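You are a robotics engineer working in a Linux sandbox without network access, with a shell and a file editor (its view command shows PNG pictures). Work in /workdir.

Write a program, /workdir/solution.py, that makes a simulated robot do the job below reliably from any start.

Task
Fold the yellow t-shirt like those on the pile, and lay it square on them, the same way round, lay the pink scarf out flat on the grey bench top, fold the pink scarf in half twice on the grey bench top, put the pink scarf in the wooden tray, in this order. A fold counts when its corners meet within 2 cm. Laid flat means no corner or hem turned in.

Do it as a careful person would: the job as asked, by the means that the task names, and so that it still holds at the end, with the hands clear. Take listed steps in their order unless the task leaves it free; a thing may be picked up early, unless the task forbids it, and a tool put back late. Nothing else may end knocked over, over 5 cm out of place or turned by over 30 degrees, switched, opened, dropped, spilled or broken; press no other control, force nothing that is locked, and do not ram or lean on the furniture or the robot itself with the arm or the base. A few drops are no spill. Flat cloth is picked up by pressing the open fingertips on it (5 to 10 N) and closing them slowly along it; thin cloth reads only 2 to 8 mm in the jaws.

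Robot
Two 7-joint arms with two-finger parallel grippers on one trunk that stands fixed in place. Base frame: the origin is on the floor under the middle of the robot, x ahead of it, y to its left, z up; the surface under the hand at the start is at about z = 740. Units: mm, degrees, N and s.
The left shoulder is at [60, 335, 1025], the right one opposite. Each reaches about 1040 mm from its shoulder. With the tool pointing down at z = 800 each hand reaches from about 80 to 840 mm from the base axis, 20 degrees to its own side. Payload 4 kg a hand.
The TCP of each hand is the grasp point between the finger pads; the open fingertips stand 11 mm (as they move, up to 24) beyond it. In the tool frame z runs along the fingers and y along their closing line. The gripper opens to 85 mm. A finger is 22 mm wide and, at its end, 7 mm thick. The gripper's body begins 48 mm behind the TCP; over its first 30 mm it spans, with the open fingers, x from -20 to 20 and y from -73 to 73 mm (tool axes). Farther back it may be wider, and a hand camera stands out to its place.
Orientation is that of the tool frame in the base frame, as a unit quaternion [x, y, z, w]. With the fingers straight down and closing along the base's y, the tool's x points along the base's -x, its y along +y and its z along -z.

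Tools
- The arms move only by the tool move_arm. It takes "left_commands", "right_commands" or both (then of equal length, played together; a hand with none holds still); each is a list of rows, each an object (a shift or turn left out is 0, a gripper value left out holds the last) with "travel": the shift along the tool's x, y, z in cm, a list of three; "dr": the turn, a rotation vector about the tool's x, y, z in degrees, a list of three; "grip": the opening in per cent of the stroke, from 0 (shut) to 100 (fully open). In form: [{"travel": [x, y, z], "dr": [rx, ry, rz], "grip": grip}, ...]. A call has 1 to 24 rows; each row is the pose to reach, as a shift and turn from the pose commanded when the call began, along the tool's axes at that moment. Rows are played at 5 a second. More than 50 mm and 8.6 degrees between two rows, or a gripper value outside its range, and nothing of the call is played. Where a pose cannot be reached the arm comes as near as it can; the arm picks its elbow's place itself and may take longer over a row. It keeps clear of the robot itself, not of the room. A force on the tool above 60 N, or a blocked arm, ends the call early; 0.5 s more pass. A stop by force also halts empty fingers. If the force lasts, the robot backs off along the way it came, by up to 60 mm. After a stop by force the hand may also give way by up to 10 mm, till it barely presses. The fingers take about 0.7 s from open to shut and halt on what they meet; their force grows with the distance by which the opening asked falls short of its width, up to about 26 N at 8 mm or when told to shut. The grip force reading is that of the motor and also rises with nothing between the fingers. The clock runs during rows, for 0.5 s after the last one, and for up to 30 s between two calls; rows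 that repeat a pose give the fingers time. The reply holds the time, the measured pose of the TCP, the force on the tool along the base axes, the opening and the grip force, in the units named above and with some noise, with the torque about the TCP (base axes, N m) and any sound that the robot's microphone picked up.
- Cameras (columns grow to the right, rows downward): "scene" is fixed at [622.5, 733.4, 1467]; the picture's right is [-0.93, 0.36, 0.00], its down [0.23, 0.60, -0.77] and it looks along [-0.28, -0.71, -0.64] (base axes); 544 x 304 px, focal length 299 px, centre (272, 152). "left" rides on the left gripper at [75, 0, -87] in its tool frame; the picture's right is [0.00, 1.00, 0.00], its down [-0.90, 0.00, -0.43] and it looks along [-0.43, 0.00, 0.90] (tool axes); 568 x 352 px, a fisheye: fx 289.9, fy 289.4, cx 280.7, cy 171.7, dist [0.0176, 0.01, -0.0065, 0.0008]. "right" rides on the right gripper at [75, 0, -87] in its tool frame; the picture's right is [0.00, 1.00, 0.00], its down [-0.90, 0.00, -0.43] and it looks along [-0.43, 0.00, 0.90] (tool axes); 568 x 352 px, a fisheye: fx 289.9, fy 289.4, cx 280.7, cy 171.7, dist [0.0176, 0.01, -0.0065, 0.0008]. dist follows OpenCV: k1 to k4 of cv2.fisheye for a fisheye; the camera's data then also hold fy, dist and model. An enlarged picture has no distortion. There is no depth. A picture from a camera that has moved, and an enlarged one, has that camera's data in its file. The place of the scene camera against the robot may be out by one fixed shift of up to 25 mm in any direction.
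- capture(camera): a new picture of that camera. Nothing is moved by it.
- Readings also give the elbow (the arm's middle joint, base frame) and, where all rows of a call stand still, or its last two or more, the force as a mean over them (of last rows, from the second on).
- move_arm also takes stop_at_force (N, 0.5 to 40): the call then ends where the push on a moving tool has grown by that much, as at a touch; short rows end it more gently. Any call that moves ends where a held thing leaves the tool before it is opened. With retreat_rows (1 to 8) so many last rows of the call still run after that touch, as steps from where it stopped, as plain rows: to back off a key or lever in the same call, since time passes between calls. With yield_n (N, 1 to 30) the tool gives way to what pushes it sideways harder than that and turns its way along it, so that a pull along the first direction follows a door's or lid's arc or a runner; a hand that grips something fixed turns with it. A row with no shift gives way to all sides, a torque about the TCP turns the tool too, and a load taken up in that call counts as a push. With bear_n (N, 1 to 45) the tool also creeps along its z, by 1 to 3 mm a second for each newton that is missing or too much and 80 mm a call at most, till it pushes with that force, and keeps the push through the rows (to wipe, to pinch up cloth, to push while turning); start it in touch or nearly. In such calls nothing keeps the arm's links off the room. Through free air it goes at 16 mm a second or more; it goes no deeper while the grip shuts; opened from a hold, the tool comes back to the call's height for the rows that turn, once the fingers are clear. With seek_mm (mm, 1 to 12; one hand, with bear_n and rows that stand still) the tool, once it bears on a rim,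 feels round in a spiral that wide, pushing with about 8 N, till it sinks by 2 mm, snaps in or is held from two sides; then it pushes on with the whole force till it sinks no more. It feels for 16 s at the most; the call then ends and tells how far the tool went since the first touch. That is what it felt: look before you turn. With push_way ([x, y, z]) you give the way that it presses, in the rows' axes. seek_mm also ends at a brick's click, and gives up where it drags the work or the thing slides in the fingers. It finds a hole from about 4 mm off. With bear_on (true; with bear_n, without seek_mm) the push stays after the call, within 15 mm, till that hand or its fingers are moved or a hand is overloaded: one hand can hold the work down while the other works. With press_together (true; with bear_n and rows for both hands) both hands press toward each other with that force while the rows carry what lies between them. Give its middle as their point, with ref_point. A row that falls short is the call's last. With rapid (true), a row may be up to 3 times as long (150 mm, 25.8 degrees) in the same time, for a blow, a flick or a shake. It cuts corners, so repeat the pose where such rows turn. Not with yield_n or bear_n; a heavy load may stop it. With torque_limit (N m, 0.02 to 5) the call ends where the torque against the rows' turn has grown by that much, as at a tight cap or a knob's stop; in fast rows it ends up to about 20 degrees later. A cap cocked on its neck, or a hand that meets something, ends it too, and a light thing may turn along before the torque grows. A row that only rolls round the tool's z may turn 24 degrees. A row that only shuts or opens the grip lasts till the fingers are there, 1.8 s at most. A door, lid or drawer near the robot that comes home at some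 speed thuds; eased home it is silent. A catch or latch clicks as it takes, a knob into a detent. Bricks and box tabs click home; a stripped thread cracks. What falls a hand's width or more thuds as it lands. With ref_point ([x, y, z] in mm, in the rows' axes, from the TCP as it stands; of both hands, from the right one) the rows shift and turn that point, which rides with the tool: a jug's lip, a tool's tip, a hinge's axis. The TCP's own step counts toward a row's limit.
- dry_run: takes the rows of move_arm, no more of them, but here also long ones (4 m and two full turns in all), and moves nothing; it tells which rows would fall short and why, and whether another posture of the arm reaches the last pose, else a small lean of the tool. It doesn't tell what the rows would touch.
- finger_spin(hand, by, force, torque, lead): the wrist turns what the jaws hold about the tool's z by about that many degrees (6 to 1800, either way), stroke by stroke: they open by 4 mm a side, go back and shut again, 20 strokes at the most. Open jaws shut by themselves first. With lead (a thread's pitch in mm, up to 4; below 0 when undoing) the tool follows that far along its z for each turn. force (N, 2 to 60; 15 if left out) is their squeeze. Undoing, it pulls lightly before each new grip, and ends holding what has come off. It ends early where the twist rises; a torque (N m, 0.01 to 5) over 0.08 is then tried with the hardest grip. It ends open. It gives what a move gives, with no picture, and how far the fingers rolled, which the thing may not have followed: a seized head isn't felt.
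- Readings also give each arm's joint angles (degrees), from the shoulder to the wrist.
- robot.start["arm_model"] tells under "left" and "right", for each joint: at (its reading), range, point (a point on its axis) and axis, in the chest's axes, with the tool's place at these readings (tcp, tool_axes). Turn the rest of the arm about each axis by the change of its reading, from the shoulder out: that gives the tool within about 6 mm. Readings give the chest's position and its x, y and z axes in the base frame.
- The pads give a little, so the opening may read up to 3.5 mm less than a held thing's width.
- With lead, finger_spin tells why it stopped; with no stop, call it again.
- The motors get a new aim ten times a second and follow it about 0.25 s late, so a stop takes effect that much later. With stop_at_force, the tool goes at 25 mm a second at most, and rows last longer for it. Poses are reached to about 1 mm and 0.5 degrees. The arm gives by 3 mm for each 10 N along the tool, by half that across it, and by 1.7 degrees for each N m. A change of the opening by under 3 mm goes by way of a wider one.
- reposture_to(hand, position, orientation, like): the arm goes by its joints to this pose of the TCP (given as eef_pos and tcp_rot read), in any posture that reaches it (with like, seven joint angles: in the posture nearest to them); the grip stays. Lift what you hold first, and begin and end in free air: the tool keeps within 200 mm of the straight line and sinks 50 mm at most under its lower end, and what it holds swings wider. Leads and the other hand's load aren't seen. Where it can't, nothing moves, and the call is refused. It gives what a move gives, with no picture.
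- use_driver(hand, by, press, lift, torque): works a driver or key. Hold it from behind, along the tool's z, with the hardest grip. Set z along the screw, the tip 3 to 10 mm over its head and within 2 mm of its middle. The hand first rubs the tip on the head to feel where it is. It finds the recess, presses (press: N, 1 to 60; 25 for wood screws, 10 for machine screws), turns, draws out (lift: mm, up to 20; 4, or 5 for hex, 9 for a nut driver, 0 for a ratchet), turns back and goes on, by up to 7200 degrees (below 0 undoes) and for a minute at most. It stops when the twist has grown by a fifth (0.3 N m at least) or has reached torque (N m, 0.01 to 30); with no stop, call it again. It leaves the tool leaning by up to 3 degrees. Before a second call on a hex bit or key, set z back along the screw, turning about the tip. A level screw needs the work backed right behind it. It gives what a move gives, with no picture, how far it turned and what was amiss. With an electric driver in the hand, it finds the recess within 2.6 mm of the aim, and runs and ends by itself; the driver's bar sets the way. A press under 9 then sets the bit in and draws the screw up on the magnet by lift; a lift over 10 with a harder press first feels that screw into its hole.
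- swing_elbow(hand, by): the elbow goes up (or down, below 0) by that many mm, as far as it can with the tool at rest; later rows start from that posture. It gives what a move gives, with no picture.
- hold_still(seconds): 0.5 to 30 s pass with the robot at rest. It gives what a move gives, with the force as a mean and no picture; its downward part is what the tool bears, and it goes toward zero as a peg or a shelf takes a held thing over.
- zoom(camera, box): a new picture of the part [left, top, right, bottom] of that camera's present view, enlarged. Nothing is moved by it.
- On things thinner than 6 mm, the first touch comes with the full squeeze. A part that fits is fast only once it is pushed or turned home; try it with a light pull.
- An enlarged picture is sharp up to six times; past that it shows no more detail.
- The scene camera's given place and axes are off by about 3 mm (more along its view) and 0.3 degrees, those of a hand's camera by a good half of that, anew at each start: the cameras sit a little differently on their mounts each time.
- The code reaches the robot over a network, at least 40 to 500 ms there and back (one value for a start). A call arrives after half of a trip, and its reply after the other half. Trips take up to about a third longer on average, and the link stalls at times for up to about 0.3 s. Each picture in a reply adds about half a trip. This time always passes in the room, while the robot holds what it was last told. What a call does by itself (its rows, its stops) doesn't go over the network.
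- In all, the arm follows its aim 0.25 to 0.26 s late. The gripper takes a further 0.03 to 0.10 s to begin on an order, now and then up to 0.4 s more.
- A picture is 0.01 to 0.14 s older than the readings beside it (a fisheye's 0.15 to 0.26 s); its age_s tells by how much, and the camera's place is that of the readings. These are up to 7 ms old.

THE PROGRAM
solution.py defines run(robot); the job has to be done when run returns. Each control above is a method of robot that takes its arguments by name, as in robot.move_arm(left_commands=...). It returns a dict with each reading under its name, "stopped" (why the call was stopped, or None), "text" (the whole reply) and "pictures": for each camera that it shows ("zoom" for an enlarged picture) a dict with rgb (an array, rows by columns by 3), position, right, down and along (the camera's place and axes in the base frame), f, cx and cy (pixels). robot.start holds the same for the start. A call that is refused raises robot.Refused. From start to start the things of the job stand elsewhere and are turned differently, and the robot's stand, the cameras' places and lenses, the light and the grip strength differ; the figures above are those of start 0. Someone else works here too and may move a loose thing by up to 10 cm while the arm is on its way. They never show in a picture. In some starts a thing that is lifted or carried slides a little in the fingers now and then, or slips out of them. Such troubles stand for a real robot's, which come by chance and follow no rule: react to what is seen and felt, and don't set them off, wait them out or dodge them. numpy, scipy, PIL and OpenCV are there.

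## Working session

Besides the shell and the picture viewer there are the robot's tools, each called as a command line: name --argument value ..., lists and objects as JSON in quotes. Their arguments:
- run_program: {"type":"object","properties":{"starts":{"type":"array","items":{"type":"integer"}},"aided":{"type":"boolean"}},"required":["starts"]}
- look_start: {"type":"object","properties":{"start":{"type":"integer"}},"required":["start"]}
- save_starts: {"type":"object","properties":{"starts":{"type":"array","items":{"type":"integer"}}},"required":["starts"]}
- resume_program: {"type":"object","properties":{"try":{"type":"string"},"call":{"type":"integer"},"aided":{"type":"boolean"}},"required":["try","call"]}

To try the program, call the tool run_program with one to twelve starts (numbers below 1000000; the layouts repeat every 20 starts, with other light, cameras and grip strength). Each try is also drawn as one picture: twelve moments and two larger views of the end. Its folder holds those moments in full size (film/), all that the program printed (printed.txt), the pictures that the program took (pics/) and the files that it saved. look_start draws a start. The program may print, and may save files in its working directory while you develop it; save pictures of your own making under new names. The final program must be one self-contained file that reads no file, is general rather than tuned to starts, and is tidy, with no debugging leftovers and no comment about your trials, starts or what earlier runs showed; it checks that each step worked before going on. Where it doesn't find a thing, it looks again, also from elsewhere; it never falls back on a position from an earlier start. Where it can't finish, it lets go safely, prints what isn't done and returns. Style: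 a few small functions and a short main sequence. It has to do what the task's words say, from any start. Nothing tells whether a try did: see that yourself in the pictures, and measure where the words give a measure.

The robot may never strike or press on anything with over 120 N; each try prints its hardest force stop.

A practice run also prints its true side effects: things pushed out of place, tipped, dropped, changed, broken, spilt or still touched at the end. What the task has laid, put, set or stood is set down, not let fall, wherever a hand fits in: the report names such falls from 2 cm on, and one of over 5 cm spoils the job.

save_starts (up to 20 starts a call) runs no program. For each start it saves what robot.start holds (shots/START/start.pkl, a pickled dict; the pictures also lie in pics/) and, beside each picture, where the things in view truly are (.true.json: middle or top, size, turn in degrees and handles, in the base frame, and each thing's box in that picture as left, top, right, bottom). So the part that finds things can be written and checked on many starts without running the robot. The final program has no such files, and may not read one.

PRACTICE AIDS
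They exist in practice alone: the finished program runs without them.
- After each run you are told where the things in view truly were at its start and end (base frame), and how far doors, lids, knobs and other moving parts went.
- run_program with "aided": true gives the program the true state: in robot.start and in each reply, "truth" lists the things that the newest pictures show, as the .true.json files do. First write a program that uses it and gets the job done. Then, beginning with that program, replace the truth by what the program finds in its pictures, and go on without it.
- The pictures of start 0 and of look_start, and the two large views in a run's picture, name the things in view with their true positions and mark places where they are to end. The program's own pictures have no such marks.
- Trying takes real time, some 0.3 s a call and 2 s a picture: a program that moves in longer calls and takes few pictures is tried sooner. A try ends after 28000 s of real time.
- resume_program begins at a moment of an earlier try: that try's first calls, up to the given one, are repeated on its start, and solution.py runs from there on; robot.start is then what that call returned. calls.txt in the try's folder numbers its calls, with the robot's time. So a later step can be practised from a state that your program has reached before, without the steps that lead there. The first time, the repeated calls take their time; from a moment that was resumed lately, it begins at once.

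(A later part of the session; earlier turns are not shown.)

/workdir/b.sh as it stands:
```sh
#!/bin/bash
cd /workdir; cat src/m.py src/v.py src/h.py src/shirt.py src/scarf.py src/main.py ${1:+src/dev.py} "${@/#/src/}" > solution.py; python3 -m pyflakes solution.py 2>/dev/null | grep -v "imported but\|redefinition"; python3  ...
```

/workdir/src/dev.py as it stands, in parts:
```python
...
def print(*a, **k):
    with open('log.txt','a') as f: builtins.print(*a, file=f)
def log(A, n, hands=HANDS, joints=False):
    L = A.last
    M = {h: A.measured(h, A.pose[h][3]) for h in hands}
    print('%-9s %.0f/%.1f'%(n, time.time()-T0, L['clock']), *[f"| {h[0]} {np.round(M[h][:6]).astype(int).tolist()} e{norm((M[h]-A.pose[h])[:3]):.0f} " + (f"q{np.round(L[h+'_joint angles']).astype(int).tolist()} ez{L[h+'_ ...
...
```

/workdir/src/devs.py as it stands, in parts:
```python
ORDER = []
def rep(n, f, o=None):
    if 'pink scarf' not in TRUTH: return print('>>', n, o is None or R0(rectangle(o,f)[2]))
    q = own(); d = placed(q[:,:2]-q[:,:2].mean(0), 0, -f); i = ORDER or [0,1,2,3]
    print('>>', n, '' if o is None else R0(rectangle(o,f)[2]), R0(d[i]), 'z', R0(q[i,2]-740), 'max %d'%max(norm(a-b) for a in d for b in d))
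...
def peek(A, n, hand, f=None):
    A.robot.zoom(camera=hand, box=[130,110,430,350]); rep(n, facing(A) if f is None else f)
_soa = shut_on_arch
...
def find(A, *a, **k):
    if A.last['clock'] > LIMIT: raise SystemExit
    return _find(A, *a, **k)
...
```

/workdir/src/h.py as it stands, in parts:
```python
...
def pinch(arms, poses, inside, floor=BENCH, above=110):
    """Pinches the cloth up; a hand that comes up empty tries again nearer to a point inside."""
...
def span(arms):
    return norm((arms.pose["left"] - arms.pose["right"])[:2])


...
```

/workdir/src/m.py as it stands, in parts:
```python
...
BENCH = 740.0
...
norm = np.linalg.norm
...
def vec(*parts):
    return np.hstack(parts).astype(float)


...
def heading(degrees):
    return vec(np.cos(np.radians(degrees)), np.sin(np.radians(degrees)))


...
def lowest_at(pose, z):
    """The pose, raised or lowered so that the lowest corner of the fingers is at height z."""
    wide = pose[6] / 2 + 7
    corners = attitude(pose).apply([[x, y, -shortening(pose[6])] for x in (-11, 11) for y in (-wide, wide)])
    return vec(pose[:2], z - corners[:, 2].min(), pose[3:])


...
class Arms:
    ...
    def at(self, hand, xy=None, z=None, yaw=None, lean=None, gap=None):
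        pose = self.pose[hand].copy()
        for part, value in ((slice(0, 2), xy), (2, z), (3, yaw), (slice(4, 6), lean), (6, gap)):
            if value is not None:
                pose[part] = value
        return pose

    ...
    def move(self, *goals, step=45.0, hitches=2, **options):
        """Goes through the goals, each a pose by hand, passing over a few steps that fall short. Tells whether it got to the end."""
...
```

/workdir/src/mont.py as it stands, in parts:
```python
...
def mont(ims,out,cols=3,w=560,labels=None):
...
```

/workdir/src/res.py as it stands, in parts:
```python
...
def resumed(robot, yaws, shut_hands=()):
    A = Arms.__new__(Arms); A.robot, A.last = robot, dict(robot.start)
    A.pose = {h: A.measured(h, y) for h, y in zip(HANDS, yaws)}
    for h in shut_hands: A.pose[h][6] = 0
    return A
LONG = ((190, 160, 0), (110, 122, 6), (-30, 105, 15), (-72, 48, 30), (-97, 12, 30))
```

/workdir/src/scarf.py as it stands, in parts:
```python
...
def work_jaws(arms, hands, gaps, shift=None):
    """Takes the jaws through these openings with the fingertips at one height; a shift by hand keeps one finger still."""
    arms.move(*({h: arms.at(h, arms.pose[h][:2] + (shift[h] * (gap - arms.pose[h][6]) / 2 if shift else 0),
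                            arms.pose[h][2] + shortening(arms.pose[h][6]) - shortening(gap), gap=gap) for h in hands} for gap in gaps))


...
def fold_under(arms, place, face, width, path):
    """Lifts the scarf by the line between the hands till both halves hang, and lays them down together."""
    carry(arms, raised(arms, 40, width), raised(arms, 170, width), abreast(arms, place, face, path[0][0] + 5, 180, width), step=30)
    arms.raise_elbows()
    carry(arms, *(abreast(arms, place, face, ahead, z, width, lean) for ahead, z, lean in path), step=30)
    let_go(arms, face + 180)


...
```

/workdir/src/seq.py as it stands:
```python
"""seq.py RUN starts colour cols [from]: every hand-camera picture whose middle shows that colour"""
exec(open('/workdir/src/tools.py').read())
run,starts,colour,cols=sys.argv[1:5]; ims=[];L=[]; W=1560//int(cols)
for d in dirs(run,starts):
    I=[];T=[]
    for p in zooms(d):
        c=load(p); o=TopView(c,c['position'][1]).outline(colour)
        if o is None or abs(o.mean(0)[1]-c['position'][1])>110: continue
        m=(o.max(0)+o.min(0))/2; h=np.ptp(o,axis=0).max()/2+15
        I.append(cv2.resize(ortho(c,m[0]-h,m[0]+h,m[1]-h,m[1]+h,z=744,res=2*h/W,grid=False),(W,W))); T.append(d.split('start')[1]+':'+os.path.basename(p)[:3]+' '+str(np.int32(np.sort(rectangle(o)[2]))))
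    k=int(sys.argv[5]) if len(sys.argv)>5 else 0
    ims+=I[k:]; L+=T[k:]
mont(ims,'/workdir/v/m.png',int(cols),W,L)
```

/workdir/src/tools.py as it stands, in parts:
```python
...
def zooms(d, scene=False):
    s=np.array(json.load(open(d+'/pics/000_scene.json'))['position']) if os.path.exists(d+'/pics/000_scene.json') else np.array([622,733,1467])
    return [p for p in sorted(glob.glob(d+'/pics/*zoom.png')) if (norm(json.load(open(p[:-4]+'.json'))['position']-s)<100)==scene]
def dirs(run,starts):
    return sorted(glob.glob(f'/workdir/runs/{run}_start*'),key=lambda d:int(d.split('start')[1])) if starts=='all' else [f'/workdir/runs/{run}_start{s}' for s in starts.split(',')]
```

```bash
cd /workdir && grep -n -A9 ">> fold1" runs/041_start147/log.txt | cut -c1-210 | head -12; cat > src/w6.py <<'E'
import sys,re,glob,numpy as np,ast
from numpy.linalg import norm
rows=[]
for run in sys.argv[1:]:
  for d in sorted(glob.glob(f'/workdir/runs/{run}_start*')):
    q=None; st=None
    for l in open(d+'/log.txt'):
        if 'truth pink' in l: q=np.array(ast.literal_eval(re.search(r'\[\[.*\]\]',l).group()),float)[:,:2]
        if l.startswith('flat'): flat=q
        if l.startswith('>> fold1'):
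            c=np.array(ast.literal_eval(l.split()[3])); sg=np.sign(c[0,1]); off=sg*(c[0,1]+c[3,1]-c[1,1]-c[2,1])/2
            f=np.radians(58 if sg>0 else -62); a=np.array([np.cos(f),np.sin(f)]); b=np.array([-a[1],a[0]])*sg
            u=(flat-flat.mean(0))@a; v=(flat-flat.mean(0))@b
            idx=[int(np.argmax(su*u+sv*v)) for su,sv in ((1,1),(-1,1),(-1,-1),(1,-1))]; Q0=q[idx]
        if l.startswith('>> again'): Q0=q[idx]
        if l.startswith('work_jaws_shut'):
            P=[np.array(ast.literal_eval(m),float)[:2] for m in re.findall(r'\| . (\[.*?\])',l)]; H,C=P[::int(sg)]
            Q=q[idx]; t=Q0[0]+Q0[1]-Q0[2]-Q0[3]; t/=norm(t)
            e=[((Q[0]+Q[3])/2-H)@t,((Q[1]+Q[2])/2-H)@t]; e0=[((Q0[0]+Q0[3])/2-C)@t,((Q0[1]+Q0[2])/2-C)@t]
            st=f"{d[-12:-9]}_{d.split('start')[1]:>3} {''.join(map(str,idx))} eTop {e[0]:5.1f} eBot {e[1]:5.1f} | C {e0[0]:5.1f} {e0[1]:5.1f} | short {norm(Q0[0]-Q0[3])-norm(Q[0]-Q[3]):4.0f} {norm(Q0[1]-Q0[2])-norm(Q[1]-Q[2]):4.0f} | pair {(Q[0]-Q[1])@t:4.0f} {(Q[2]-Q[3])@t:4.0f} was {(Q0[0]-Q0[1])@t:4.0f} {(Q0[2]-Q0[3])@t:4.0f}"
        if l.startswith('>> fold2') and st:
            c=np.array(ast.literal_eval(l.split()[3])); tt=(c[:,0]-sg*c[:,1])/2**.5
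            rows.append((int(l.split()[-1]),st+' => '+l.split()[-1]+' '+str(np.round(tt).astype(int)))); st=None
for r in sorted(rows): print(r[1])
E
python3 src/w6.py 035 041 042 050
```

```text
30:>> fold1 [169,342] [[-13,171],[1,160],[4,-169],[8,-162]] z [3,9,1,1] max 340
31-shut      356/97.6 | r [498, -191, 742, -121, 0, 0] e2 F[1, 0, 1] w3.3 el41 q-124
32->> w right 3.3
33-   pic 45 zoom left
34-   truth pink {own_corners: [[684, -165, 741], [681, -159, 741], [427, -24, 745], [444, -16, 749]], lies_open: 0.45, top_z: 777.0}
35->> arch  [[-148,-10],[-137,6],[145,0],[140,4]] z [5,9,1,1] max 293
36-work_jaws_shut 416/103.8 | l [551, -97, 750, 59, 0, 0] e2 F[0, 0, 0] w4.2 el66 q-86 | r [480, -218, 760, -121, 0, 0] e2 F[0, -1, 0] w3.3 el42 q-121
37->> w left 4.2
38->> w right 3.3
39-carry     459/107.8 | l [771, -43, 923, 89, 19, -10] e3 F[0, -1, 0] w3.1 el38 q-108 | r [771, -183, 917, -91, 8, 2] e4 F[-1, 1, 0] w3.3 el9 q-99
041_145 0123 eTop   0.3 eBot  -1.2 | C   7.5   5.6 | short   45   46 | pair    5    2 was    5    1 => 9 [-6  4  0  2]
050_185 0123 eTop   1.9 eBot   2.9 | C   4.1   4.8 | short   62   62 | pair    0    2 was    1    2 => 11 [-7  3  1  4]
041_152 0123 eTop  -0.2 eBot   1.8 | C   0.1   2.5 | short   57   56 | pair   -5   -1 was   -5    0 => 12 [-6  6 -1  1]
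041_162 0123 eTop   2.3 eBot   3.4 | C   2.1   3.2 | short   63   63 | pair    1    3 was    1    3 => 12 [-6  4  0  2]
050_196 0123 eTop   0.9 eBot   2.4 | C   0.1   1.7 | short   57   55 | pair   -3    0 was   -2    1 => 12 [-5  3  1  1]
035_164 3012 eTop  -3.2 eBot  -1.1 | C   0.8   2.5 | short   46   46 | pair   -3    1 was   -3    1 => 13 [-7  1  0  6]
042_175 2301 eTop  -1.1 eBot  -0.1 | C  -1.5  -0.2 | short   55   55 | pair   -2   -0 was   -3   -0 => 13 [-7  4  4  0]
050_186 3012 eTop  -1.4 eBot  -0.4 | C   0.5   1.1 | short   47   46 | pair   -3   -1 was   -2   -1 => 13 [-7  4  2  0]
050_187 3012 eTop  -1.7 eBot  -0.7 | C  -1.5  -0.8 | short   48   47 | pair   -2    0 was   -1    1 => 13 [-7  1  3  1]
050_202 3012 eTop   1.3 eBot   0.7 | C   0.6  -0.4 | short   52   51 | pair   -2   -3 was   -1   -3 => 13 [-7 -1  3  4]
035_132 3012 eTop  -1.1 eBot   0.9 | C  -2.5   0.1 | short   43   41 | pair   -3    1 was   -3    2 => 14 [-8  2  2  2]
035_133 3012 eTop  -4.6 eBot  -3.5 | C  -0.2   1.5 | short   40   39 | pair   -2    1 was   -2    2 => 14 [-8  0  4  4]
035_138 3012 eTop  -0.1 eBot   1.7 | C   3.9   5.6 | short   47   45 | pair   -3    1 was   -2    2 => 14 [-8  1  1  6]
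041_146 2301 eTop   1.1 eBot   0.0 | C  -1.0  -2.1 | short   55   54 | pair   -0   -2 was    0   -2 => 14 [-8  3  3  4]
041_148 3210 eTop  -4.0 eBot  -2.0 | C  -5.7  -3.4 | short   44   43 | pair   -3    1 was   -3    2 => 14 [-6  1  4  2]
041_149 3012 eTop  -4.5 eBot  -2.2 | C  -1.1   0.7 | short   47   46 | pair   -4    1 was   -2    1 => 14 [-8  3  3  4]
041_153 3012 eTop  -3.7 eBot  -2.1 | C   0.8   2.6 | short   46   46 | pair   -3    0 was   -3    0 => 14 [-8  2  2  4]
042_168 3210 eTop  -1.1 eBot   0.6 | C  -1.5   0.5 | short   50   49 | pair   -3    1 was   -2    2 => 14 [-7  4  4  0]
042_173 3012 eTop  -3.2 eBot  -0.9 | C  -2.2  -0.2 | short   51   50 | pair   -4    0 was   -4    0 => 14 [-8  2  0  4]
042_176 3012 eTop  -2.3 eBot  -1.5 | C  -0.7   0.5 | short   47   48 | pair   -2   -1 was   -3   -1 => 14 [-7  3  3  1]
050_188 3210 eTop  -4.6 eBot  -1.2 | C  -2.6   1.3 | short   55   52 | pair   -6    1 was   -5    3 => 14 [-6  6  4 -4]
035_141 3012 eTop  -1.2 eBot  -0.0 | C   0.9   2.7 | short   34   34 | pair   -6   -4 was   -7   -3 => 15 [-5  6  0  0]
041_151 3012 eTop  -3.1 eBot  -0.1 | C   0.1   2.6 | short   47   45 | pair   -4    2 was   -3    2 => 15 [-9  1  3  3]
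042_182 3012 eTop  -1.7 eBot   0.0 | C   0.9   1.9 | short   47   47 | pair   -3    0 was   -2   -0 => 15 [-10   4   2   5]
050_189 0321 eTop   2.2 eBot   0.4 | C  -0.9  -2.7 | short   51   51 | pair   -1   -5 was   -1   -5 => 15 [-6  1  4  0]
041_144 3210 eTop  -2.7 eBot  -0.1 | C  -2.2  -0.7 | short   52   51 | pair   -4    1 was   -3    0 => 16 [-8  4  0  4]
041_150 3012 eTop  -2.4 eBot   0.2 | C  -0.1   2.7 | short   43   43 | pair   -4    1 was   -5    1 => 16 [-9  2  4  4]
042_167 3012 eTop  -4.0 eBot  -1.4 | C  -2.9  -0.7 | short   44   44 | pair   -4    1 was   -3    1 => 16 [-9  3  4  3]
042_174 3012 eTop  -5.2 eBot  -2.0 | C  -0.8   3.2 | short   46   44 | pair   -4    3 was   -4    4 => 16 [-10  -1   5   5]
050_184 3012 eTop  -0.2 eBot   0.8 | C  -1.0  -0.4 | short   51   50 | pair   -2   -0 was   -1    0 => 16 [-7  0  4  4]
041_155 3012 eTop  -4.5 eBot  -2.2 | C  -0.0   2.0 | short   50   49 | pair   -5   -0 was   -4    0 => 17 [-10   1   4   5]
042_177 3012 eTop  -5.5 eBot  -2.3 | C  -5.0  -1.4 | short   52   51 | pair   -3    4 was   -3    4 => 17 [-10   2   1   6]
042_178 3012 eTop  -0.8 eBot   1.4 | C  -1.7   0.4 | short   51   49 | pair   -6   -1 was   -4   -0 => 17 [-9  4  4  3]
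035_135 3012 eTop  -2.5 eBot   1.2 | C  -0.6   3.1 | short   52   52 | pair   -3    4 was   -3    4 => 18 [-10   3   4   4]
035_136 3012 eTop  -1.7 eBot   1.7 | C  -3.0   0.4 | short   49   46 | pair   -7    0 was   -5    1 => 18 [-8  0  6  2]
035_137 0321 eTop   1.9 eBot  -5.3 | C   3.8  -3.2 | short   46   46 | pair    6   -8 was    6   -8 => 18 [-11   1   8   2]
035_139 3012 eTop  -1.7 eBot   0.5 | C   1.5   3.8 | short   39   38 | pair   -7   -2 was   -6   -2 => 19 [-11   2   5   3]
042_172 3012 eTop  -4.3 eBot  -0.5 | C  -2.4   0.7 | short   51   50 | pair   -5    2 was   -4    2 => 19 [-11   1   4   5]
050_199 2301 eTop  -1.1 eBot  -0.6 | C  -1.2  -0.3 | short   57   57 | pair   -2   -1 was   -2   -0 => 20 [-11   1   4   4]
050_180 3012 eTop  -6.6 eBot  -1.8 | C  -4.3   0.6 | short   51   51 | pair   -7    3 was   -7    3 => 21 [-13   4   4   6]
035_143 3012 eTop   3.4 eBot   1.1 | C   0.9   2.8 | short   55   46 | pair   -3   -8 was   -3    1 => 22 [-12   9   8  -5]
035_134 2301 eTop  -1.6 eBot  -2.1 | C   1.2   0.7 | short   25   25 | pair   -0   -1 was   -0   -1 => 26 [-17   4   7   6]
050_180 2301 eTop   2.5 eBot  -9.6 | C   8.5  -4.0 | short   33   34 | pair   12  -13 was   12  -13 => 47 [-13 -10  32 -10]
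042_171 0321 eTop   1.1 eBot  -3.2 | C   2.7  -1.3 | short   45   45 | pair    4   -5 was    3   -5 => 51 [-21 -11  28   6]
050_183 3210 eTop  -3.8 eBot   5.2 | C  -8.8   0.1 | short   21   22 | pair  -16    2 was  -17    1 => 62 [-25  -8  30   3]
050_185 2301 eTop   1.4 eBot  -3.7 | C   6.0   0.3 | short   52   50 | pair    3   -7 was    5   -7 => 63 [-28 -15  33  12]
041_147 2301 eTop   0.2 eBot  -7.9 | C  -1.4 -10.3 | short   47   46 | pair   11   -6 was   12   -6 => 66 [-23 -14  41  -4]
042_179 3012 eTop  -3.1 eBot   0.1 | C   4.2   7.2 | short   53   53 | pair   -4    3 was   -4    2 => 76 [ 1 -1  3 -3]
050_186 1230 eTop  -2.3 eBot   3.0 | C  -7.2   1.6 | short   47   41 | pair   -5    6 was   -6   12 => 94 [-51  -4  35  18]
050_187 1230 eTop  -9.3 eBot  -0.8 | C -11.8  -2.6 | short   30   31 | pair  -16    1 was  -17    1 => 107 [-62 -15  39  37]
```

```bash
cd /workdir && cat src/arch.py && cat > src/arch2.py <<'E'
exec(open('/workdir/src/tools.py').read())
ims=[];L=[]; cols=int(sys.argv[1]); W=1560//cols
for a in sys.argv[2:]:
  run,st=a.split('_')
  for d in dirs(run,st):
    P=zooms(d); n=-1
    for line in open(d+'/log.txt'):
        if line.startswith('   pic') and 'scene' not in line: n+=1
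        if line.startswith(('>> arch','>> shut')):
            ims.append(cv2.imread(P[n])); L.append(d[-3:]+line[2:].split('[')[0])
mont(ims,'/workdir/v/m.png',cols,W,L)
E
python3 src/arch2.py 4 041_147 042_171,172,173 050_180,185,183 035_137,134
```

```text
exec(open('/workdir/src/tools.py').read())
ims=[];L=[]
for run in sys.argv[1:]:
  for d in dirs(run,'all'):
    P=zooms(d); n=-1; im=None
    for line in open(d+'/log.txt'):
        if line.startswith('   pic') and 'scene' not in line: n+=1
        if line.startswith('>> arch'):
            im=cv2.imread(P[n]); h,w=im.shape[:2]; im=im[int(.12*h):int(.48*h),int(.25*w):int(.75*w)]
        if line.startswith('>> fold2') and im is not None:
            ims.append(im); L.append(d.split('start')[1]+':'+line.split()[-1]); print(L[-1], line.split()[3], end='; '); im=None
mont(ims,'/workdir/v/m.png',6,260,L)
```

View /workdir/v/m.png

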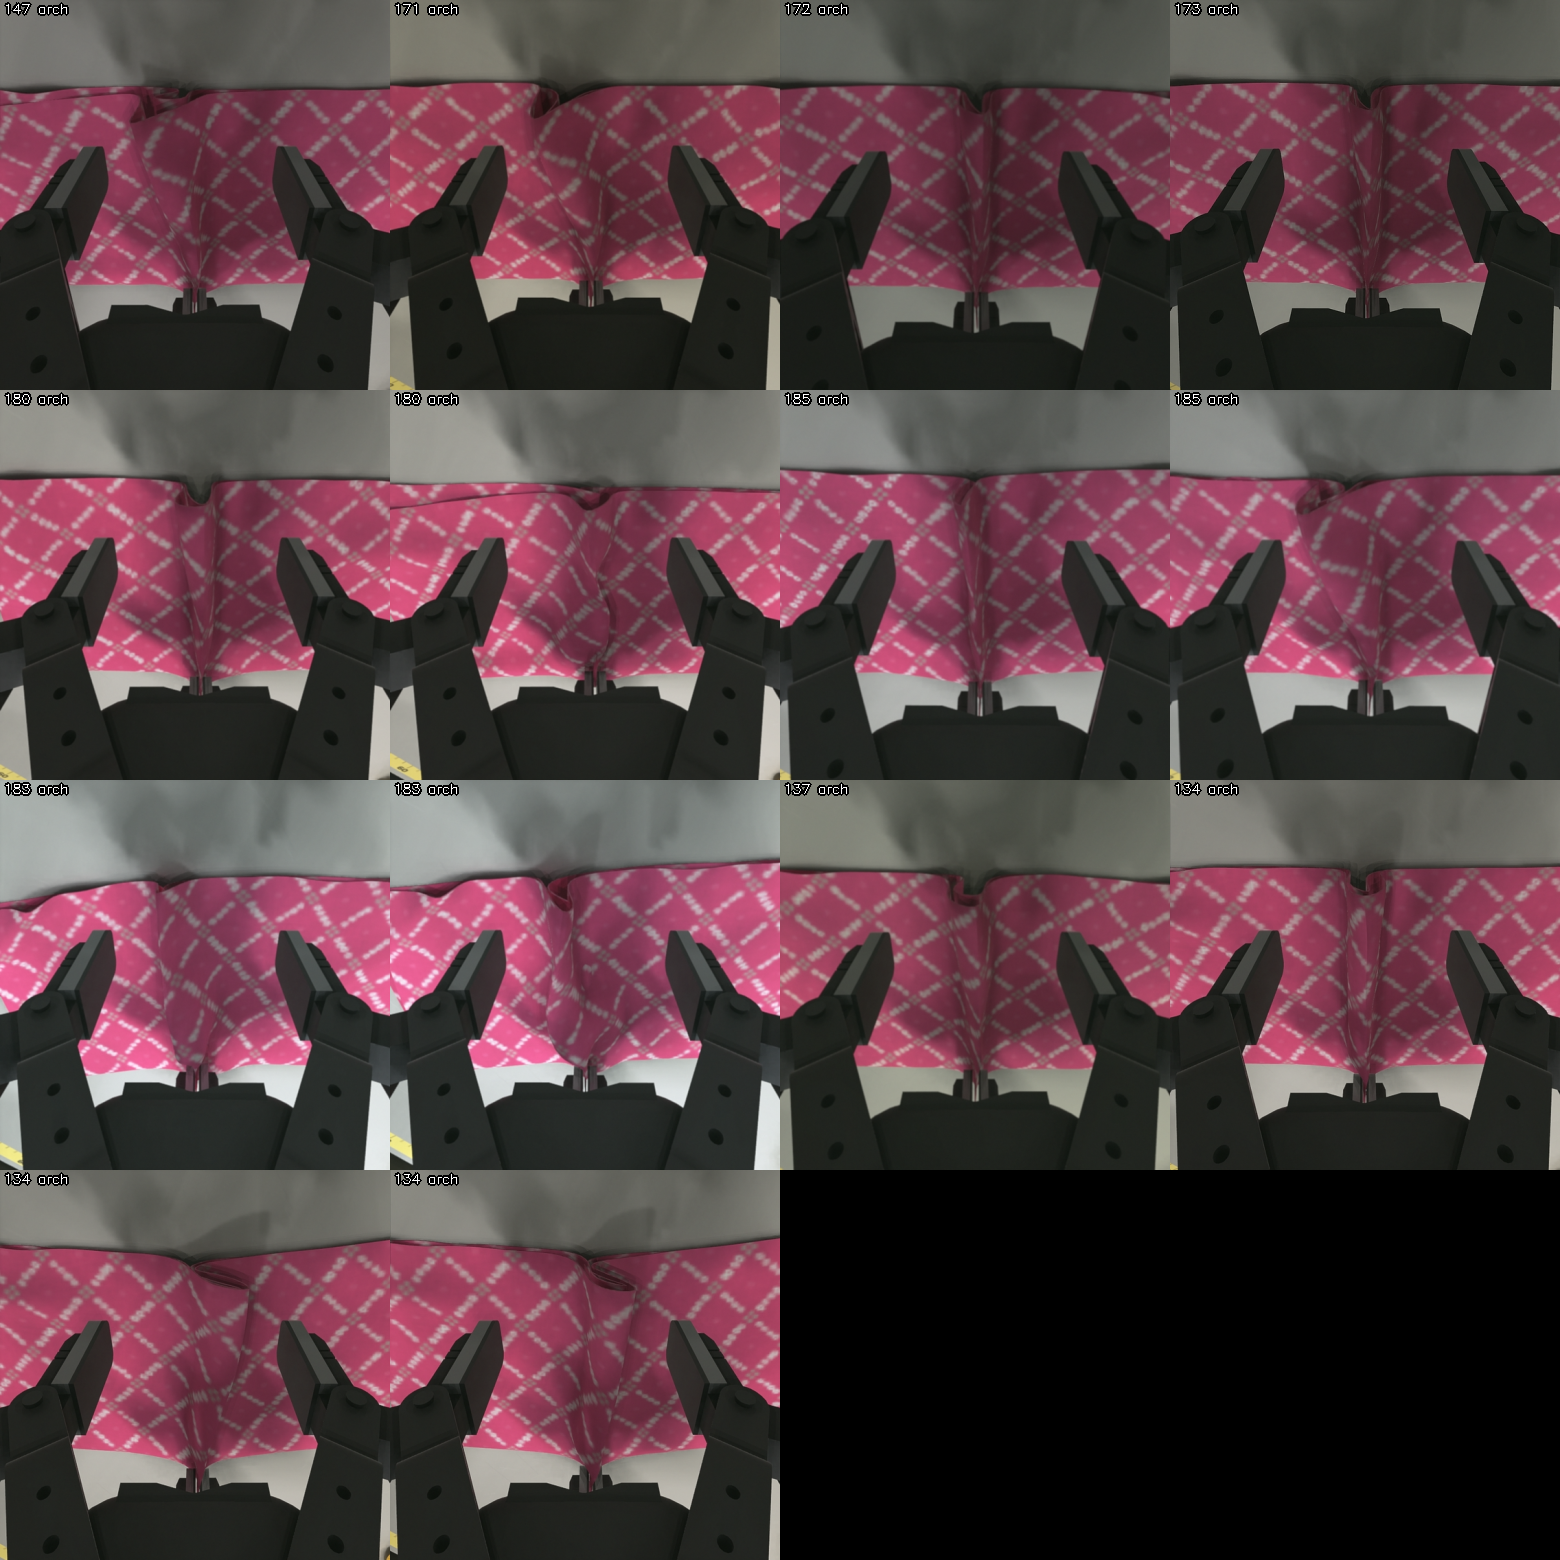

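```bash
cd /workdir && cat src/e28.py; for d in runs/033_start*; do echo "${d##*/} $(awk '/>> fold1/{f=1} f&&/^(shut|work|carry|pinch|>> fold2)/{print} />> fold2/{exit}' $d/log.txt | sed -E 's/ +[0-9]+\/[0-9.]+//; s/\| (.) \[[^]]*\] e[0-9]+ F\[[-0-9]+, [-0-9]+, ([-0-9]+)\] w([0-9.]+) el[-0-9]+ q[-0-9]+/\1\3(\2)/g; s/>> fold2 \S+//' | tr '\n' ' ')"; done; for r in 035 041 042 050; do for d in runs/${r}_start*; do awk '/>> fold1/{f=1} f&&/^shut/{print; exit}' $d/log.txt | sed -E 's/.*\| (.) \[([^]]*)\] e[0-9]+ F(\[.*\]) w([0-9.]+).*/\4 \1 \2 \3/'; done; done | sort -n
```

```text
K = START % 12
def shirt_to_pile(*a): pass
SCOOP, REL, TILT = K%2, K//2%2, 10*(K<6)
VARIANT = dict(scoop=SCOOP, rel=REL, tilt=TILT); TRIES = 1
FOLLOW = [None]
_shut0 = shut
def shut(arms, hands):
    if FOLLOW[0] is None: return _shut0(arms, hands)
    p = arms.pose['left']; shift = vec(FOLLOW[0]*p[6]/2, shortening(p[6]))
    arms.move(*({'left': vec(p[:3] + min(part, 1)*shift + [0,0,0.3*i], p[3:6], 0)} for i, part in enumerate((0.5,0.95,1,1,1,1,1))))
    log(arms, 'scoop', ['left'])
def put_in_tray(arms, side, packet, tray):
    middle, face, size = packet
    rep('beside', face)
    if SCOOP: FOLLOW[0] = heading(face)
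    pinch(arms, {"left": jaws(arms, "left", placed([15 - size[0] / 2, -OFF * side], middle, face), face, 0, 2 * heading(face))}, middle, above=70)
    FOLLOW[0] = None
    peek(arms, 'lifted', 'left', face)
    yaw = arms.pose["left"][3] + tray[1] - face
    path = ((138, 79), (62, 74), (2, 49), (-48, 26), (-68, 11))
    if REL: path = path[:-1] + ((-70, 20),)
    carry(arms, *({"left": arms.at("left", placed([ahead, (6 - OFF) * side], *tray[:2]), TRAY_FLOOR + z, yaw, 0)} for ahead, z in path), step=25)
    if REL:
        press(arms, {'left': arms.pose['left']}, TRAY_FLOOR + 3, 4)
        work_jaws(arms, ['left'], range(9, 46, 9))
        arms.move({'left': arms.at('left', z=TRAY_FLOOR + 80)})
    else:
        let_go(arms, tray[1] + 180, ["left"], 20)
    return find(arms, "pink", tray[0], 300, hand="left", z=TRAY_FLOOR + 4)[0]
_after('put_in_tray','tray',-90)
033_start108 
033_start109 shut r3.3(3) carry r3.3(1) work_jaws_shut l3.6(1) r3.3(1) carry l3.6(0) r3.3(0) carry l3.6(1) r3.3(0)  [[-12,5],[2,-1],[4,0],[6,-5]] z [1,1,1,5] max 20 
033_start110 shut r2.9(4) carry r2.9(0) work_jaws_shut l4.2(0) r2.9(0) carry l4.2(-1) r2.9(0) carry l4.2(0) r2.9(0)  [[-9,3],[0,1],[5,1],[5,-4]] z [1,3,5,11] max 15 
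033_start111 shut r2.1(7) carry r2.1(0) work_jaws_shut l2.8(2) r2.1(-1) carry l2.8(-1) r2.1(1) carry l2.8(0) r2.1(1)  [[-29,18],[-12,9],[35,-24],[6,-3]] z [1,1,1,1] max 76 
033_start112 shut r3.7(2) carry r4.0(0) work_jaws_shut l4.1(0) r4.0(-1) carry l4.1(0) r3.6(1) carry l4.4(1) r3.6(0)  [[-8,3],[2,1],[2,3],[4,-6]] z [1,3,4,14] max 15 
033_start113 shut r1.9(2) carry r1.9(0) work_jaws_shut l10.0(0) r1.9(0) carry l10.7(-1) r1.9(0) carry l10.7(0) r1.9(1)  [[-28,76],[-28,-110],[44,-15],[13,50]] z [5,1,21,1] max 186 
033_start114 shut r3.8(0) carry r3.8(-1) work_jaws_shut l3.5(0) r3.8(0) carry l3.5(-1) r3.8(-1) carry l3.5(2) r3.8(0)  [[-8,2],[1,-1],[4,1],[2,-1]] z [1,3,4,14] max 12 
033_start115 shut r2.4(3) carry r1.9(0) work_jaws_shut l10.0(1) r1.9(1) carry l9.6(0) r1.9(0) carry l2.1(2) r2.5(1)  [[-40,67],[18,17],[46,-152],[-24,68]] z [1,1,1,4] max 235 
033_start116 shut r3.2(3) carry r3.2(0) work_jaws_shut l3.2(3) r3.2(0) carry l3.2(0) r3.2(0) carry l3.2(6) r3.2(0)  [[-5,0],[6,-3],[9,-1],[-9,3]] z [2,2,4,4] max 18 
033_start117 shut r4.4(4) carry r1.7(0) work_jaws_shut l0.2(0) r1.7(0) carry l0.2(0) r1.7(0) 
033_start118 shut r4.2(5) carry r4.2(1) work_jaws_shut l3.9(0) r4.2(0) carry l3.9(0) r3.9(0) carry l4.4(1) r3.9(0)  [[-10,2],[1,0],[3,2],[5,-2]] z [1,2,3,6] max 15 
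033_start119 shut r3.8(4) carry r3.5(0) work_jaws_shut l3.1(0) r3.5(-1) carry l3.1(-1) r3.5(-1) carry l3.1(3) r3.5(0)  [[-13,2],[4,-1],[5,-2],[3,1]] z [1,1,4,7] max 18 
2.0 r 504, -195, 742, -123, 0, 0 [0, 0, 3]
2.4 r 500, -202, 742, -123, 0, 0 [-1, -1, 4]
2.7 r 491, -307, 742, -132, 0, 0 [0, 0, 1]
2.7 r 503, -195, 742, -123, 0, 0 [1, 1, 3]
2.7 r 515, -101, 741, -115, 0, 0 [0, 0, 2]
2.8 r 502, -199, 742, -122, 0, 0 [1, 0, 3]
2.9 r 501, -201, 741, -124, 0, 0 [0, -2, 8]
2.9 r 503, -196, 742, -123, 0, 0 [1, 0, 1]
2.9 r 504, -196, 742, -123, 0, 0 [0, 1, 2]
2.9 r 504, -199, 742, -123, 0, 0 [0, -1, 6]
3.0 r 501, -198, 742, -123, 0, 0 [1, -1, 8]
3.0 r 501, -201, 742, -123, 0, 0 [1, 1, 2]
3.1 r 503, -197, 742, -123, 0, 0 [0, 0, 2]
3.2 r 504, -197, 742, -122, 0, 0 [0, 0, 3]
3.2 r 504, -197, 742, -123, 0, 0 [0, 1, 4]
3.2 r 510, -99, 742, -115, 0, 0 [-1, 1, 4]
3.3 r 498, -191, 742, -121, 0, 0 [1, 0, 1]
3.3 r 501, -199, 742, -123, 0, 0 [1, 0, 1]
3.3 r 505, -196, 742, -125, 0, 0 [0, 0, 4]
3.3 r 507, -193, 741, -122, 0, 0 [-1, 0, 6]
3.4 r 492, -300, 742, -132, 0, 0 [0, -1, 2]
3.4 r 501, -194, 742, -123, 0, 0 [-1, 2, 7]
3.4 r 506, -187, 742, -124, 0, 0 [0, 0, 4]
3.4 r 511, -111, 741, -115, 0, 0 [-2, 0, 4]
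3.5 r 484, -308, 742, -133, 0, 0 [0, 1, 2]
3.5 r 503, -200, 741, -123, 0, 0 [0, 0, 3]
3.5 r 503, -202, 742, -123, 0, 0 [0, 1, 4]
3.6 r 501, -197, 742, -123, 0, 0 [-1, 0, 1]
3.6 r 501, -200, 742, -123, 0, 0 [1, 0, 2]
3.7 r 503, -204, 742, -123, 0, 0 [1, 0, 2]
3.7 r 504, -196, 742, -123, 0, 0 [0, 1, 4]
3.8 r 514, -101, 742, -115, 0, 0 [1, 0, 2]
3.9 r 501, -201, 742, -123, 0, 0 [0, 0, 2]
3.9 r 502, -198, 742, -122, 0, 0 [0, 0, 2]
4.0 l 515, 110, 742, 115, 0, 0 [0, 0, 3]
4.0 r 491, -303, 742, -133, 0, 0 [0, -1, 3]
4.0 r 500, -198, 742, -124, 0, 0 [1, -1, 2]
4.0 r 501, -194, 742, -123, 0, 0 [0, 0, 3]
4.0 r 516, -109, 742, -116, 0, 0 [-1, -1, 4]
4.1 l 515, 106, 742, 116, 0, 0 [0, 0, 4]
4.1 r 502, -198, 742, -124, 0, 0 [0, 0, 3]
4.1 r 504, -200, 742, -123, 1, 0 [0, -1, 9]
4.3 r 506, -199, 741, -123, 0, 0 [1, 0, 5]
4.6 r 500, -195, 742, -123, 0, 0 [1, 0, 3]
4.8 l 510, 109, 742, 116, 0, 0 [0, 0, 2]
4.8 r 511, -93, 742, -115, 0, 0 [0, 1, 4]
5.2 r 507, -191, 742, -122, 0, 0 [0, 0, 12]
```

```bash
cd /workdir && cat src/res.py src/e35.py; sed -n 34,48p runs/041_start147/calls.txt; sed -n 22,36p runs/041_start147/log.txt | cut -c1-170
```

```text
def nextvar(V):
    i = int(open('/workdir/cnt').read())
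    return V[(int(os.path.basename(os.getcwd())[:3])-i) % len(V)]
def resumed(robot, yaws, shut_hands=()):
    A = Arms.__new__(Arms); A.robot, A.last = robot, dict(robot.start)
    A.pose = {h: A.measured(h, y) for h, y in zip(HANDS, yaws)}
    for h in shut_hands: A.pose[h][6] = 0
    return A
LONG = ((190, 160, 0), (110, 122, 6), (-30, 105, 15), (-72, 48, 30), (-97, 12, 30))
def _run(robot):
    A = resumed(robot, (59,-121), ['right']); h='left'; p = A.pose[h].copy(); p[4:6]=0
    _soa(A, h, vec(p[:6],70))
    fold_under(A, vec(575,-120), 0, span(A)-2, LONG)
    o = find(A,'pink',vec(575,-120),300,hand='left')[0]; rep('fold2', 0, o)
    global carry
    def carry(A, *g, **k):
        _carry(A, *g, **k); side(A, (A.pose['right'][:3]+[550,-100,740])/2, 60)
    unfold(A, vec(552,-162), 1, o)
    fit(SCARF, find(A,'pink',vec(552,-162),460)[0])
34 79.0 s move_arm
35 81.3 s move_arm
36 83.8 s move_arm
37 83.9 s zoom
38 88.6 s move_arm
39 89.9 s swing_elbow
40 91.5 s swing_elbow
41 93.2 s move_arm
42 95.6 s move_arm
43 97.6 s move_arm
44 100.6 s move_arm
45 100.7 s zoom
46 103.8 s move_arm
47 107.8 s move_arm
48 111.4 s move_arm
shut      245/70.1 | l [413, -84, 741, -33, 0, 0] e4 F[-1, 0, 5] w2.1 el-31 q-23 | r [653, -246, 742, -33, 0, 0] e3 F[-1, 0, 0] w2.0 el10 q-38
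pinch     252/71.3 | l [412, -83, 796, -33, 0, 0] e4 F[1, 1, 0] w2.1 el-30 q-23 | r [651, -245, 800, -33, 0, 0] e3 F[0, 0, -1] w2.0 el13 q-38
stretch   258/72.5 | l [408, -80, 796, -33, 0, 0] e0 F[1, -1, 0] w2.1 el-31 q-23 | r [656, -247, 800, -33, 0, 0] e0 F[0, 0, 0] w2.0 el10 q-38
carry     281/75.7 | l [498, 78, 922, -32, 0, 0] e2 F[1, 0, 0] w2.1 el-26 q-2 | r [751, -83, 920, -32, 9, 3] e2 F[-1, 1, 0] w2.0 el3 q-50
carry     307/79.0 | l [381, -107, 754, -32, 16, 26] e2 F[1, 0, 0] w2.1 el5 q-46 | r [632, -267, 751, -32, 16, 25] e1 F[0, 1, 1] w2.0 el-88 q0
let_go    315/81.3 | l [364, -130, 835, -32, 16, 25] e4 F[0, 0, 0] w29.9 el1 q-43 | r [617, -294, 830, -32, 16, 25] e3 F[-1, -1, 0] w30.2 el-73 q-2
   pic 37 zoom right
   truth pink {own_corners: [[721, -152, 741], [718, -145, 741], [425, 16, 743], [442, 22, 749]], lies_open: 0.51, top_z: 753.0}
>> fold1 [169,342] [[-13,171],[1,160],[4,-169],[8,-162]] z [3,9,1,1] max 340
shut      356/97.6 | r [498, -191, 742, -121, 0, 0] e2 F[1, 0, 1] w3.3 el41 q-124
>> w right 3.3
   pic 45 zoom left
   truth pink {own_corners: [[684, -165, 741], [681, -159, 741], [427, -24, 745], [444, -16, 749]], lies_open: 0.45, top_z: 777.0}
>> arch  [[-148,-10],[-137,6],[145,0],[140,4]] z [5,9,1,1] max 293
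work_jaws_shut 416/103.8 | l [551, -97, 750, 59, 0, 0] e2 F[0, 0, 0] w4.2 el66 q-86 | r [480, -218, 760, -121, 0, 0] e2 F[0, -1, 0] w3.3 el42 q-121
```

```bash
cd /workdir
cat > src/e37.py <<'E'
def _run(robot):
    A = resumed(robot, (59,-121), ['right']); H,C='left','right'
    away = -heading(A.pose[H][3]); hem = A.pose[H][:2]+30*away; cr = A.pose[C][:2].copy()
    def hp(by,z,gap): return lowest_at(A.at(H, hem+by*away, lean=0, gap=gap), BENCH+z)
    def cp(by,z): return A.at(C, cr+by*away, BENCH+z)
    A.move({H: hp(0,55,70)}, step=15); peek(A,'arch',H)
    A.move({C: cp(0,32)}, step=15); peek(A,'arch',H)
    A.move({H: hp(0,5,56)}, step=15); peek(A,'arch',H)
    for by,gap in ((10,46),(20,36),(30,28)):
        A.move({H: hp(by,5,gap), C: cp(by,32)}, step=6); peek(A,'arch',H)
    A.move({C: cp(30,18)}, step=15); peek(A,'arch',H)
    _soa(A, H, A.pose[H]); log(A,'work_jaws_shut'); peek(A,'shut',H)
    fold_under(A, vec(575,-120), 0, span(A)-2, LONG)
    o = find(A,'pink',vec(575,-120),300,hand='left')[0]; rep('fold2', 0, o)
E
./b.sh devs.py res.py e37.py
```

```text
(no output)
```

resume_program --try "041_start147" --call 43 --aided true

```text
start 147: the program ran to its end; ended at 123 s after 21 calls; force stops 0; side effects: none; picture: runs/052_start147/film.png
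truly, at the start (base frame, mm): yellow t-shirt middle [622.0, -576.0, 774.0], its own corners (two of the hem, then the upper outer ends) [[559.0, -574.0, 742.0], [615.0, -574.0, 741.0], [656.0, -672.0, 741.0], [568.0, -494.0, 741.0]], the middle of its top edge [706.0, -592.0, 745.0], 20% lying open; pink scarf middle [643.0, 284.0, 757.0], its own corners [[676.0, 250.0, 741.0], [706.0, 364.0, 741.0], [545.0, 371.0, 741.0], [535.0, 169.0, 741.0]], 37% lying open; grey bench top top [598.0, -160.0, 740.0], turned 90.0 degrees; wooden tray top [363.0, 240.0, 746.0], turned -90.0 degrees; wooden tray middle [363.0, 240.0, 754.0], turned -90.0 degrees; folded teal t-shirt middle [374.0, -578.0, 771.0], turned -79.0 degrees; folded green t-shirt middle [385.0, -566.0, 750.0], turned -82.0 degrees
truly, at the end (base frame, mm): yellow t-shirt middle [622.0, -576.0, 774.0], its own corners (two of the hem, then the upper outer ends) [[559.0, -574.0, 742.0], [615.0, -574.0, 741.0], [656.0, -672.0, 741.0], [568.0, -494.0, 741.0]], the middle of its top edge [706.0, -592.0, 745.0], 20% lying open; pink scarf middle [535.0, -110.0, 744.0], its own corners [[632.0, -35.0, 741.0], [613.0, -28.0, 741.0], [575.0, -17.0, 741.0], [576.0, -11.0, 741.0]], 28% lying open; grey bench top top [598.0, -160.0, 740.0], turned 90.0 degrees; wooden tray top [363.0, 240.0, 746.0], turned -90.0 degrees; folded teal t-shirt middle [374.0, -578.0, 771.0], turned -79.0 degrees; folded green t-shirt middle [385.0, -566.0, 750.0], turned -82.0 degrees
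```

```bash
cd /workdir; grep -E "^(>>|work|carry|   !)" runs/052_start147/log.txt | cut -c1-170; python3 src/arch2.py 4 052_147
```

```text
>> arch  [[166,-5],[161,-1],[-168,-5],[-159,11]] z [1,1,5,9] max 333
>> arch  [[163,-6],[159,-2],[-166,-5],[-156,12]] z [1,1,5,9] max 329
>> arch  [[163,-6],[158,-2],[-165,-4],[-156,12]] z [1,1,5,9] max 328
>> arch  [[158,-6],[152,-2],[-159,-4],[-151,12]] z [1,1,5,9] max 317
>> arch  [[151,-6],[145,-2],[-153,-4],[-143,12]] z [1,1,5,9] max 303
>> arch  [[147,-6],[142,-2],[-150,-4],[-139,12]] z [1,1,5,9] max 297
>> arch  [[148,-6],[142,-2],[-150,-4],[-140,12]] z [1,1,5,9] max 297
work_jaws_shut 253/107.7 | l [551, -97, 748, 59, 0, 0] e2 F[-1, -1, 0] w2.9 el65 q-85 | r [482, -217, 758, -121, 0, 0] e1 F[0, 1, -1] w3.0 el43 q-121
>> shut  [[141,-6],[128,1],[-138,-3],[-132,8]] z [1,1,4,9] max 279
carry     284/111.8 | l [772, -53, 920, 88, 19, -11] e3 F[1, -1, 0] w2.9 el34 q-107 | r [769, -189, 918, -92, 8, 1] e2 F[1, 1, 0] w3.0 el14 q-100
carry     310/115.5 | l [479, -52, 752, 88, 30, 0] e1 F[0, 0, 0] w2.9 el145 q-121 | r [477, -189, 752, -92, 30, -1] e1 F[0, -1, 0] w2.8 el66 q-116
>> fold2 [194,187] [[33,-12],[14,-5],[-24,6],[-23,12]] z [1,1,1,1] max 60
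```

View /workdir/v/m.png

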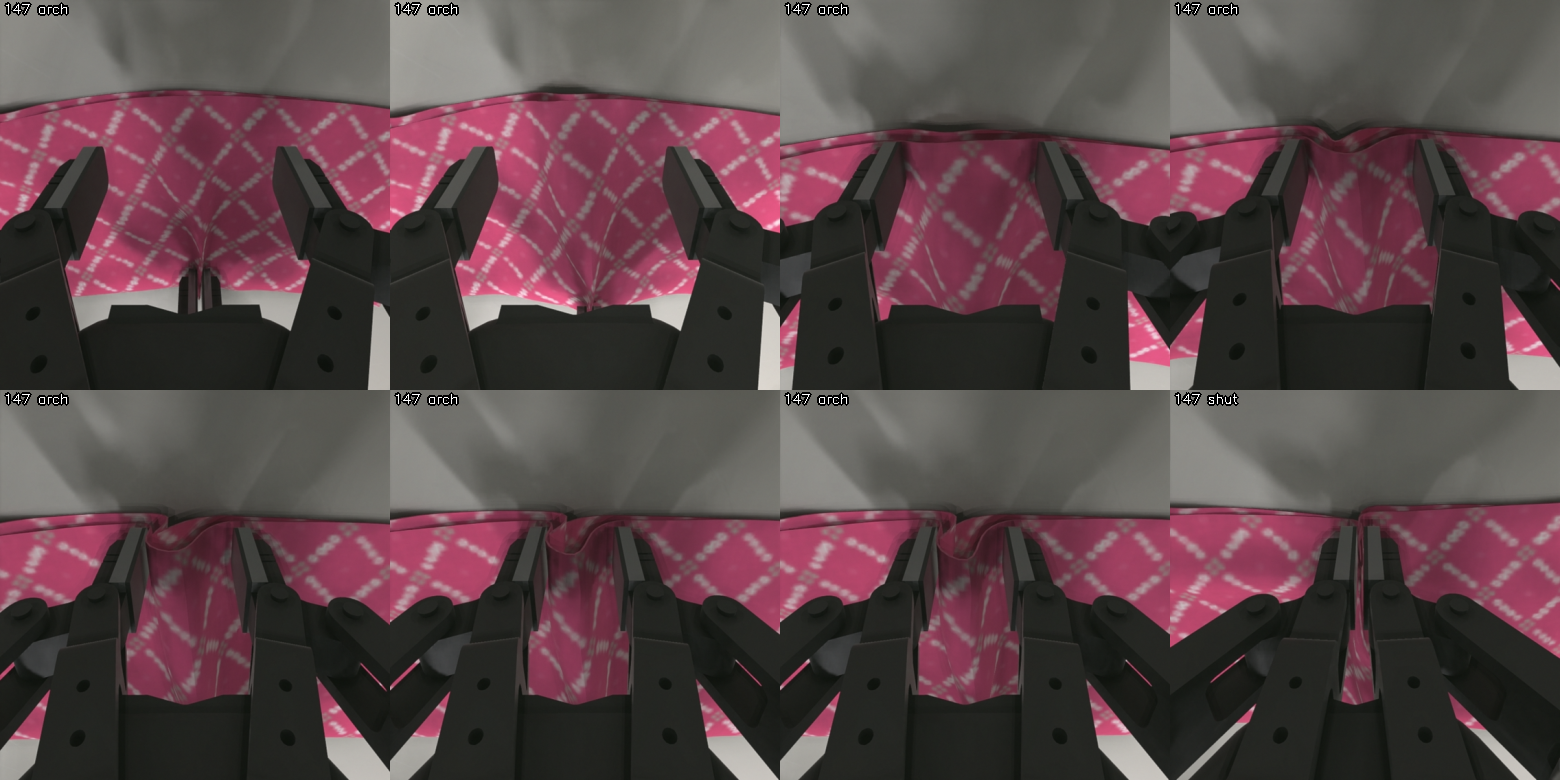

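```bash
cd /workdir && cat > src/e37.py <<'E'
def _run(robot):
    ORDER[:] = [3,2,0,1]
    A = resumed(robot, (59,-121), ['right']); H,C='left','right'
    away = -heading(A.pose[H][3]); hem = A.pose[H][:2]+33*away+4*heading(-31); cr = A.pose[C][:2].copy()
    def hp(by,z,gap): return lowest_at(A.at(H, hem+by*away, lean=0, gap=gap), BENCH+z)
    def cp(by,z): return A.at(C, cr+by*away, BENCH+z)
    A.move({H: hp(0,55,60), C: cp(0,32)}, step=15)
    A.move({H: hp(0,4,60)}, {H: hp(3,4,60), C: cp(3,32)}, step=15); peek(A,'arch',H)
    work_jaws(A,[H],[50,40]); peek(A,'arch',H)
    work_jaws(A,[H],[32,24]); peek(A,'arch',H); log(A,'work')
    for by,gap in ((10,24),(20,24),(33,24)):
        A.move({H: hp(by,5,gap), C: cp(by,32)}, step=6); peek(A,'arch',H)
    A.move({C: cp(33,18)}, step=15); peek(A,'arch',H)
    _soa(A, H, A.pose[H]); log(A,'work_jaws_shut'); peek(A,'shut',H)
    fold_under(A, vec(575,-120), 0, span(A)-2, LONG)
    o = find(A,'pink',vec(575,-120),300,hand='left')[0]; rep('fold2', 0, o)
E
./b.sh devs.py res.py e37.py
```

```text
(no output)
```

resume_program --try "041_start147" --call 43 --aided true

```text
start 147: the program ran to its end; ended at 133 s after 22 calls; force stops 0; side effects: none; picture: runs/053_start147/film.png
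truly, at the start (base frame, mm): yellow t-shirt middle [622.0, -576.0, 774.0], its own corners (two of the hem, then the upper outer ends) [[559.0, -574.0, 742.0], [615.0, -574.0, 741.0], [656.0, -672.0, 741.0], [568.0, -494.0, 741.0]], the middle of its top edge [706.0, -592.0, 745.0], 20% lying open; pink scarf middle [643.0, 284.0, 757.0], its own corners [[676.0, 250.0, 741.0], [706.0, 364.0, 741.0], [545.0, 371.0, 741.0], [535.0, 169.0, 741.0]], 37% lying open; grey bench top top [598.0, -160.0, 740.0], turned 90.0 degrees; wooden tray top [363.0, 240.0, 746.0], turned -90.0 degrees; wooden tray middle [363.0, 240.0, 754.0], turned -90.0 degrees; folded teal t-shirt middle [374.0, -578.0, 771.0], turned -79.0 degrees; folded green t-shirt middle [385.0, -566.0, 750.0], turned -82.0 degrees
truly, at the end (base frame, mm): yellow t-shirt middle [622.0, -576.0, 774.0], its own corners (two of the hem, then the upper outer ends) [[559.0, -574.0, 742.0], [615.0, -574.0, 741.0], [656.0, -672.0, 741.0], [568.0, -494.0, 741.0]], the middle of its top edge [706.0, -592.0, 745.0], 20% lying open; pink scarf middle [542.0, -114.0, 744.0], its own corners [[633.0, -36.0, 741.0], [612.0, -29.0, 742.0], [608.0, -39.0, 741.0], [624.0, -42.0, 741.0]], 27% lying open; grey bench top top [598.0, -160.0, 740.0], turned 90.0 degrees; wooden tray top [363.0, 240.0, 746.0], turned -90.0 degrees; folded teal t-shirt middle [374.0, -578.0, 771.0], turned -79.0 degrees; folded green t-shirt middle [385.0, -566.0, 750.0], turned -82.0 degrees
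```

```bash
cd /workdir; grep -E "^(>>|work|carry|   !)" runs/053_start147/log.txt | cut -c1-170; python3 src/arch2.py 4 053_147
```

```text
>> arch  [[-155,8],[-164,-9],[162,-1],[157,3]] z [9,5,1,1] max 325
>> arch  [[-149,8],[-158,-9],[156,-2],[151,3]] z [9,5,1,1] max 313
>> arch  [[-144,7],[-151,-8],[151,-2],[144,3]] z [9,4,1,1] max 301
work      80/112.7 | l [567, -79, 743, 59, 0, 0] e2 F[0, 0, -1] w23.0 el64 q-83 | r [495, -194, 771, -121, 0, 0] e1 F[1, 0, -1] w3.0 el43 q-124
>> arch  [[-142,6],[-149,-7],[149,-2],[143,3]] z [9,4,1,1] max 298
>> arch  [[-141,5],[-148,-9],[148,0],[142,4]] z [9,5,1,1] max 296
>> arch  [[-140,6],[-148,-8],[147,-1],[141,3]] z [9,5,1,1] max 295
>> arch  [[-141,7],[-148,-8],[147,-1],[142,3]] z [9,5,1,1] max 295
work_jaws_shut 124/119.1 | l [552, -104, 748, 59, 0, 0] e3 F[-1, -1, 1] w3.0 el60 q-86 | r [480, -220, 758, -121, 0, 0] e1 F[0, 1, 0] w3.0 el46 q-121
>> shut  [[-142,3],[-133,5],[143,-7],[131,-1]] z [9,5,1,1] max 285
carry     152/123.4 | l [774, -54, 919, 89, 19, -11] e4 F[0, 0, 0] w3.0 el34 q-109 | r [770, -185, 922, -91, 8, 1] e3 F[1, 0, -1] w3.0 el16 q-99
carry     178/127.2 | l [480, -54, 753, 89, 30, 0] e3 F[0, 0, 0] w3.0 el143 q-122 | r [476, -185, 751, -91, 30, -1] e3 F[-1, -1, -1] w2.9 el69 q-114
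>> fold2 [181,172] [[5,-6],[-11,-2],[14,0],[-7,8]] z [1,1,1,2] max 25
```

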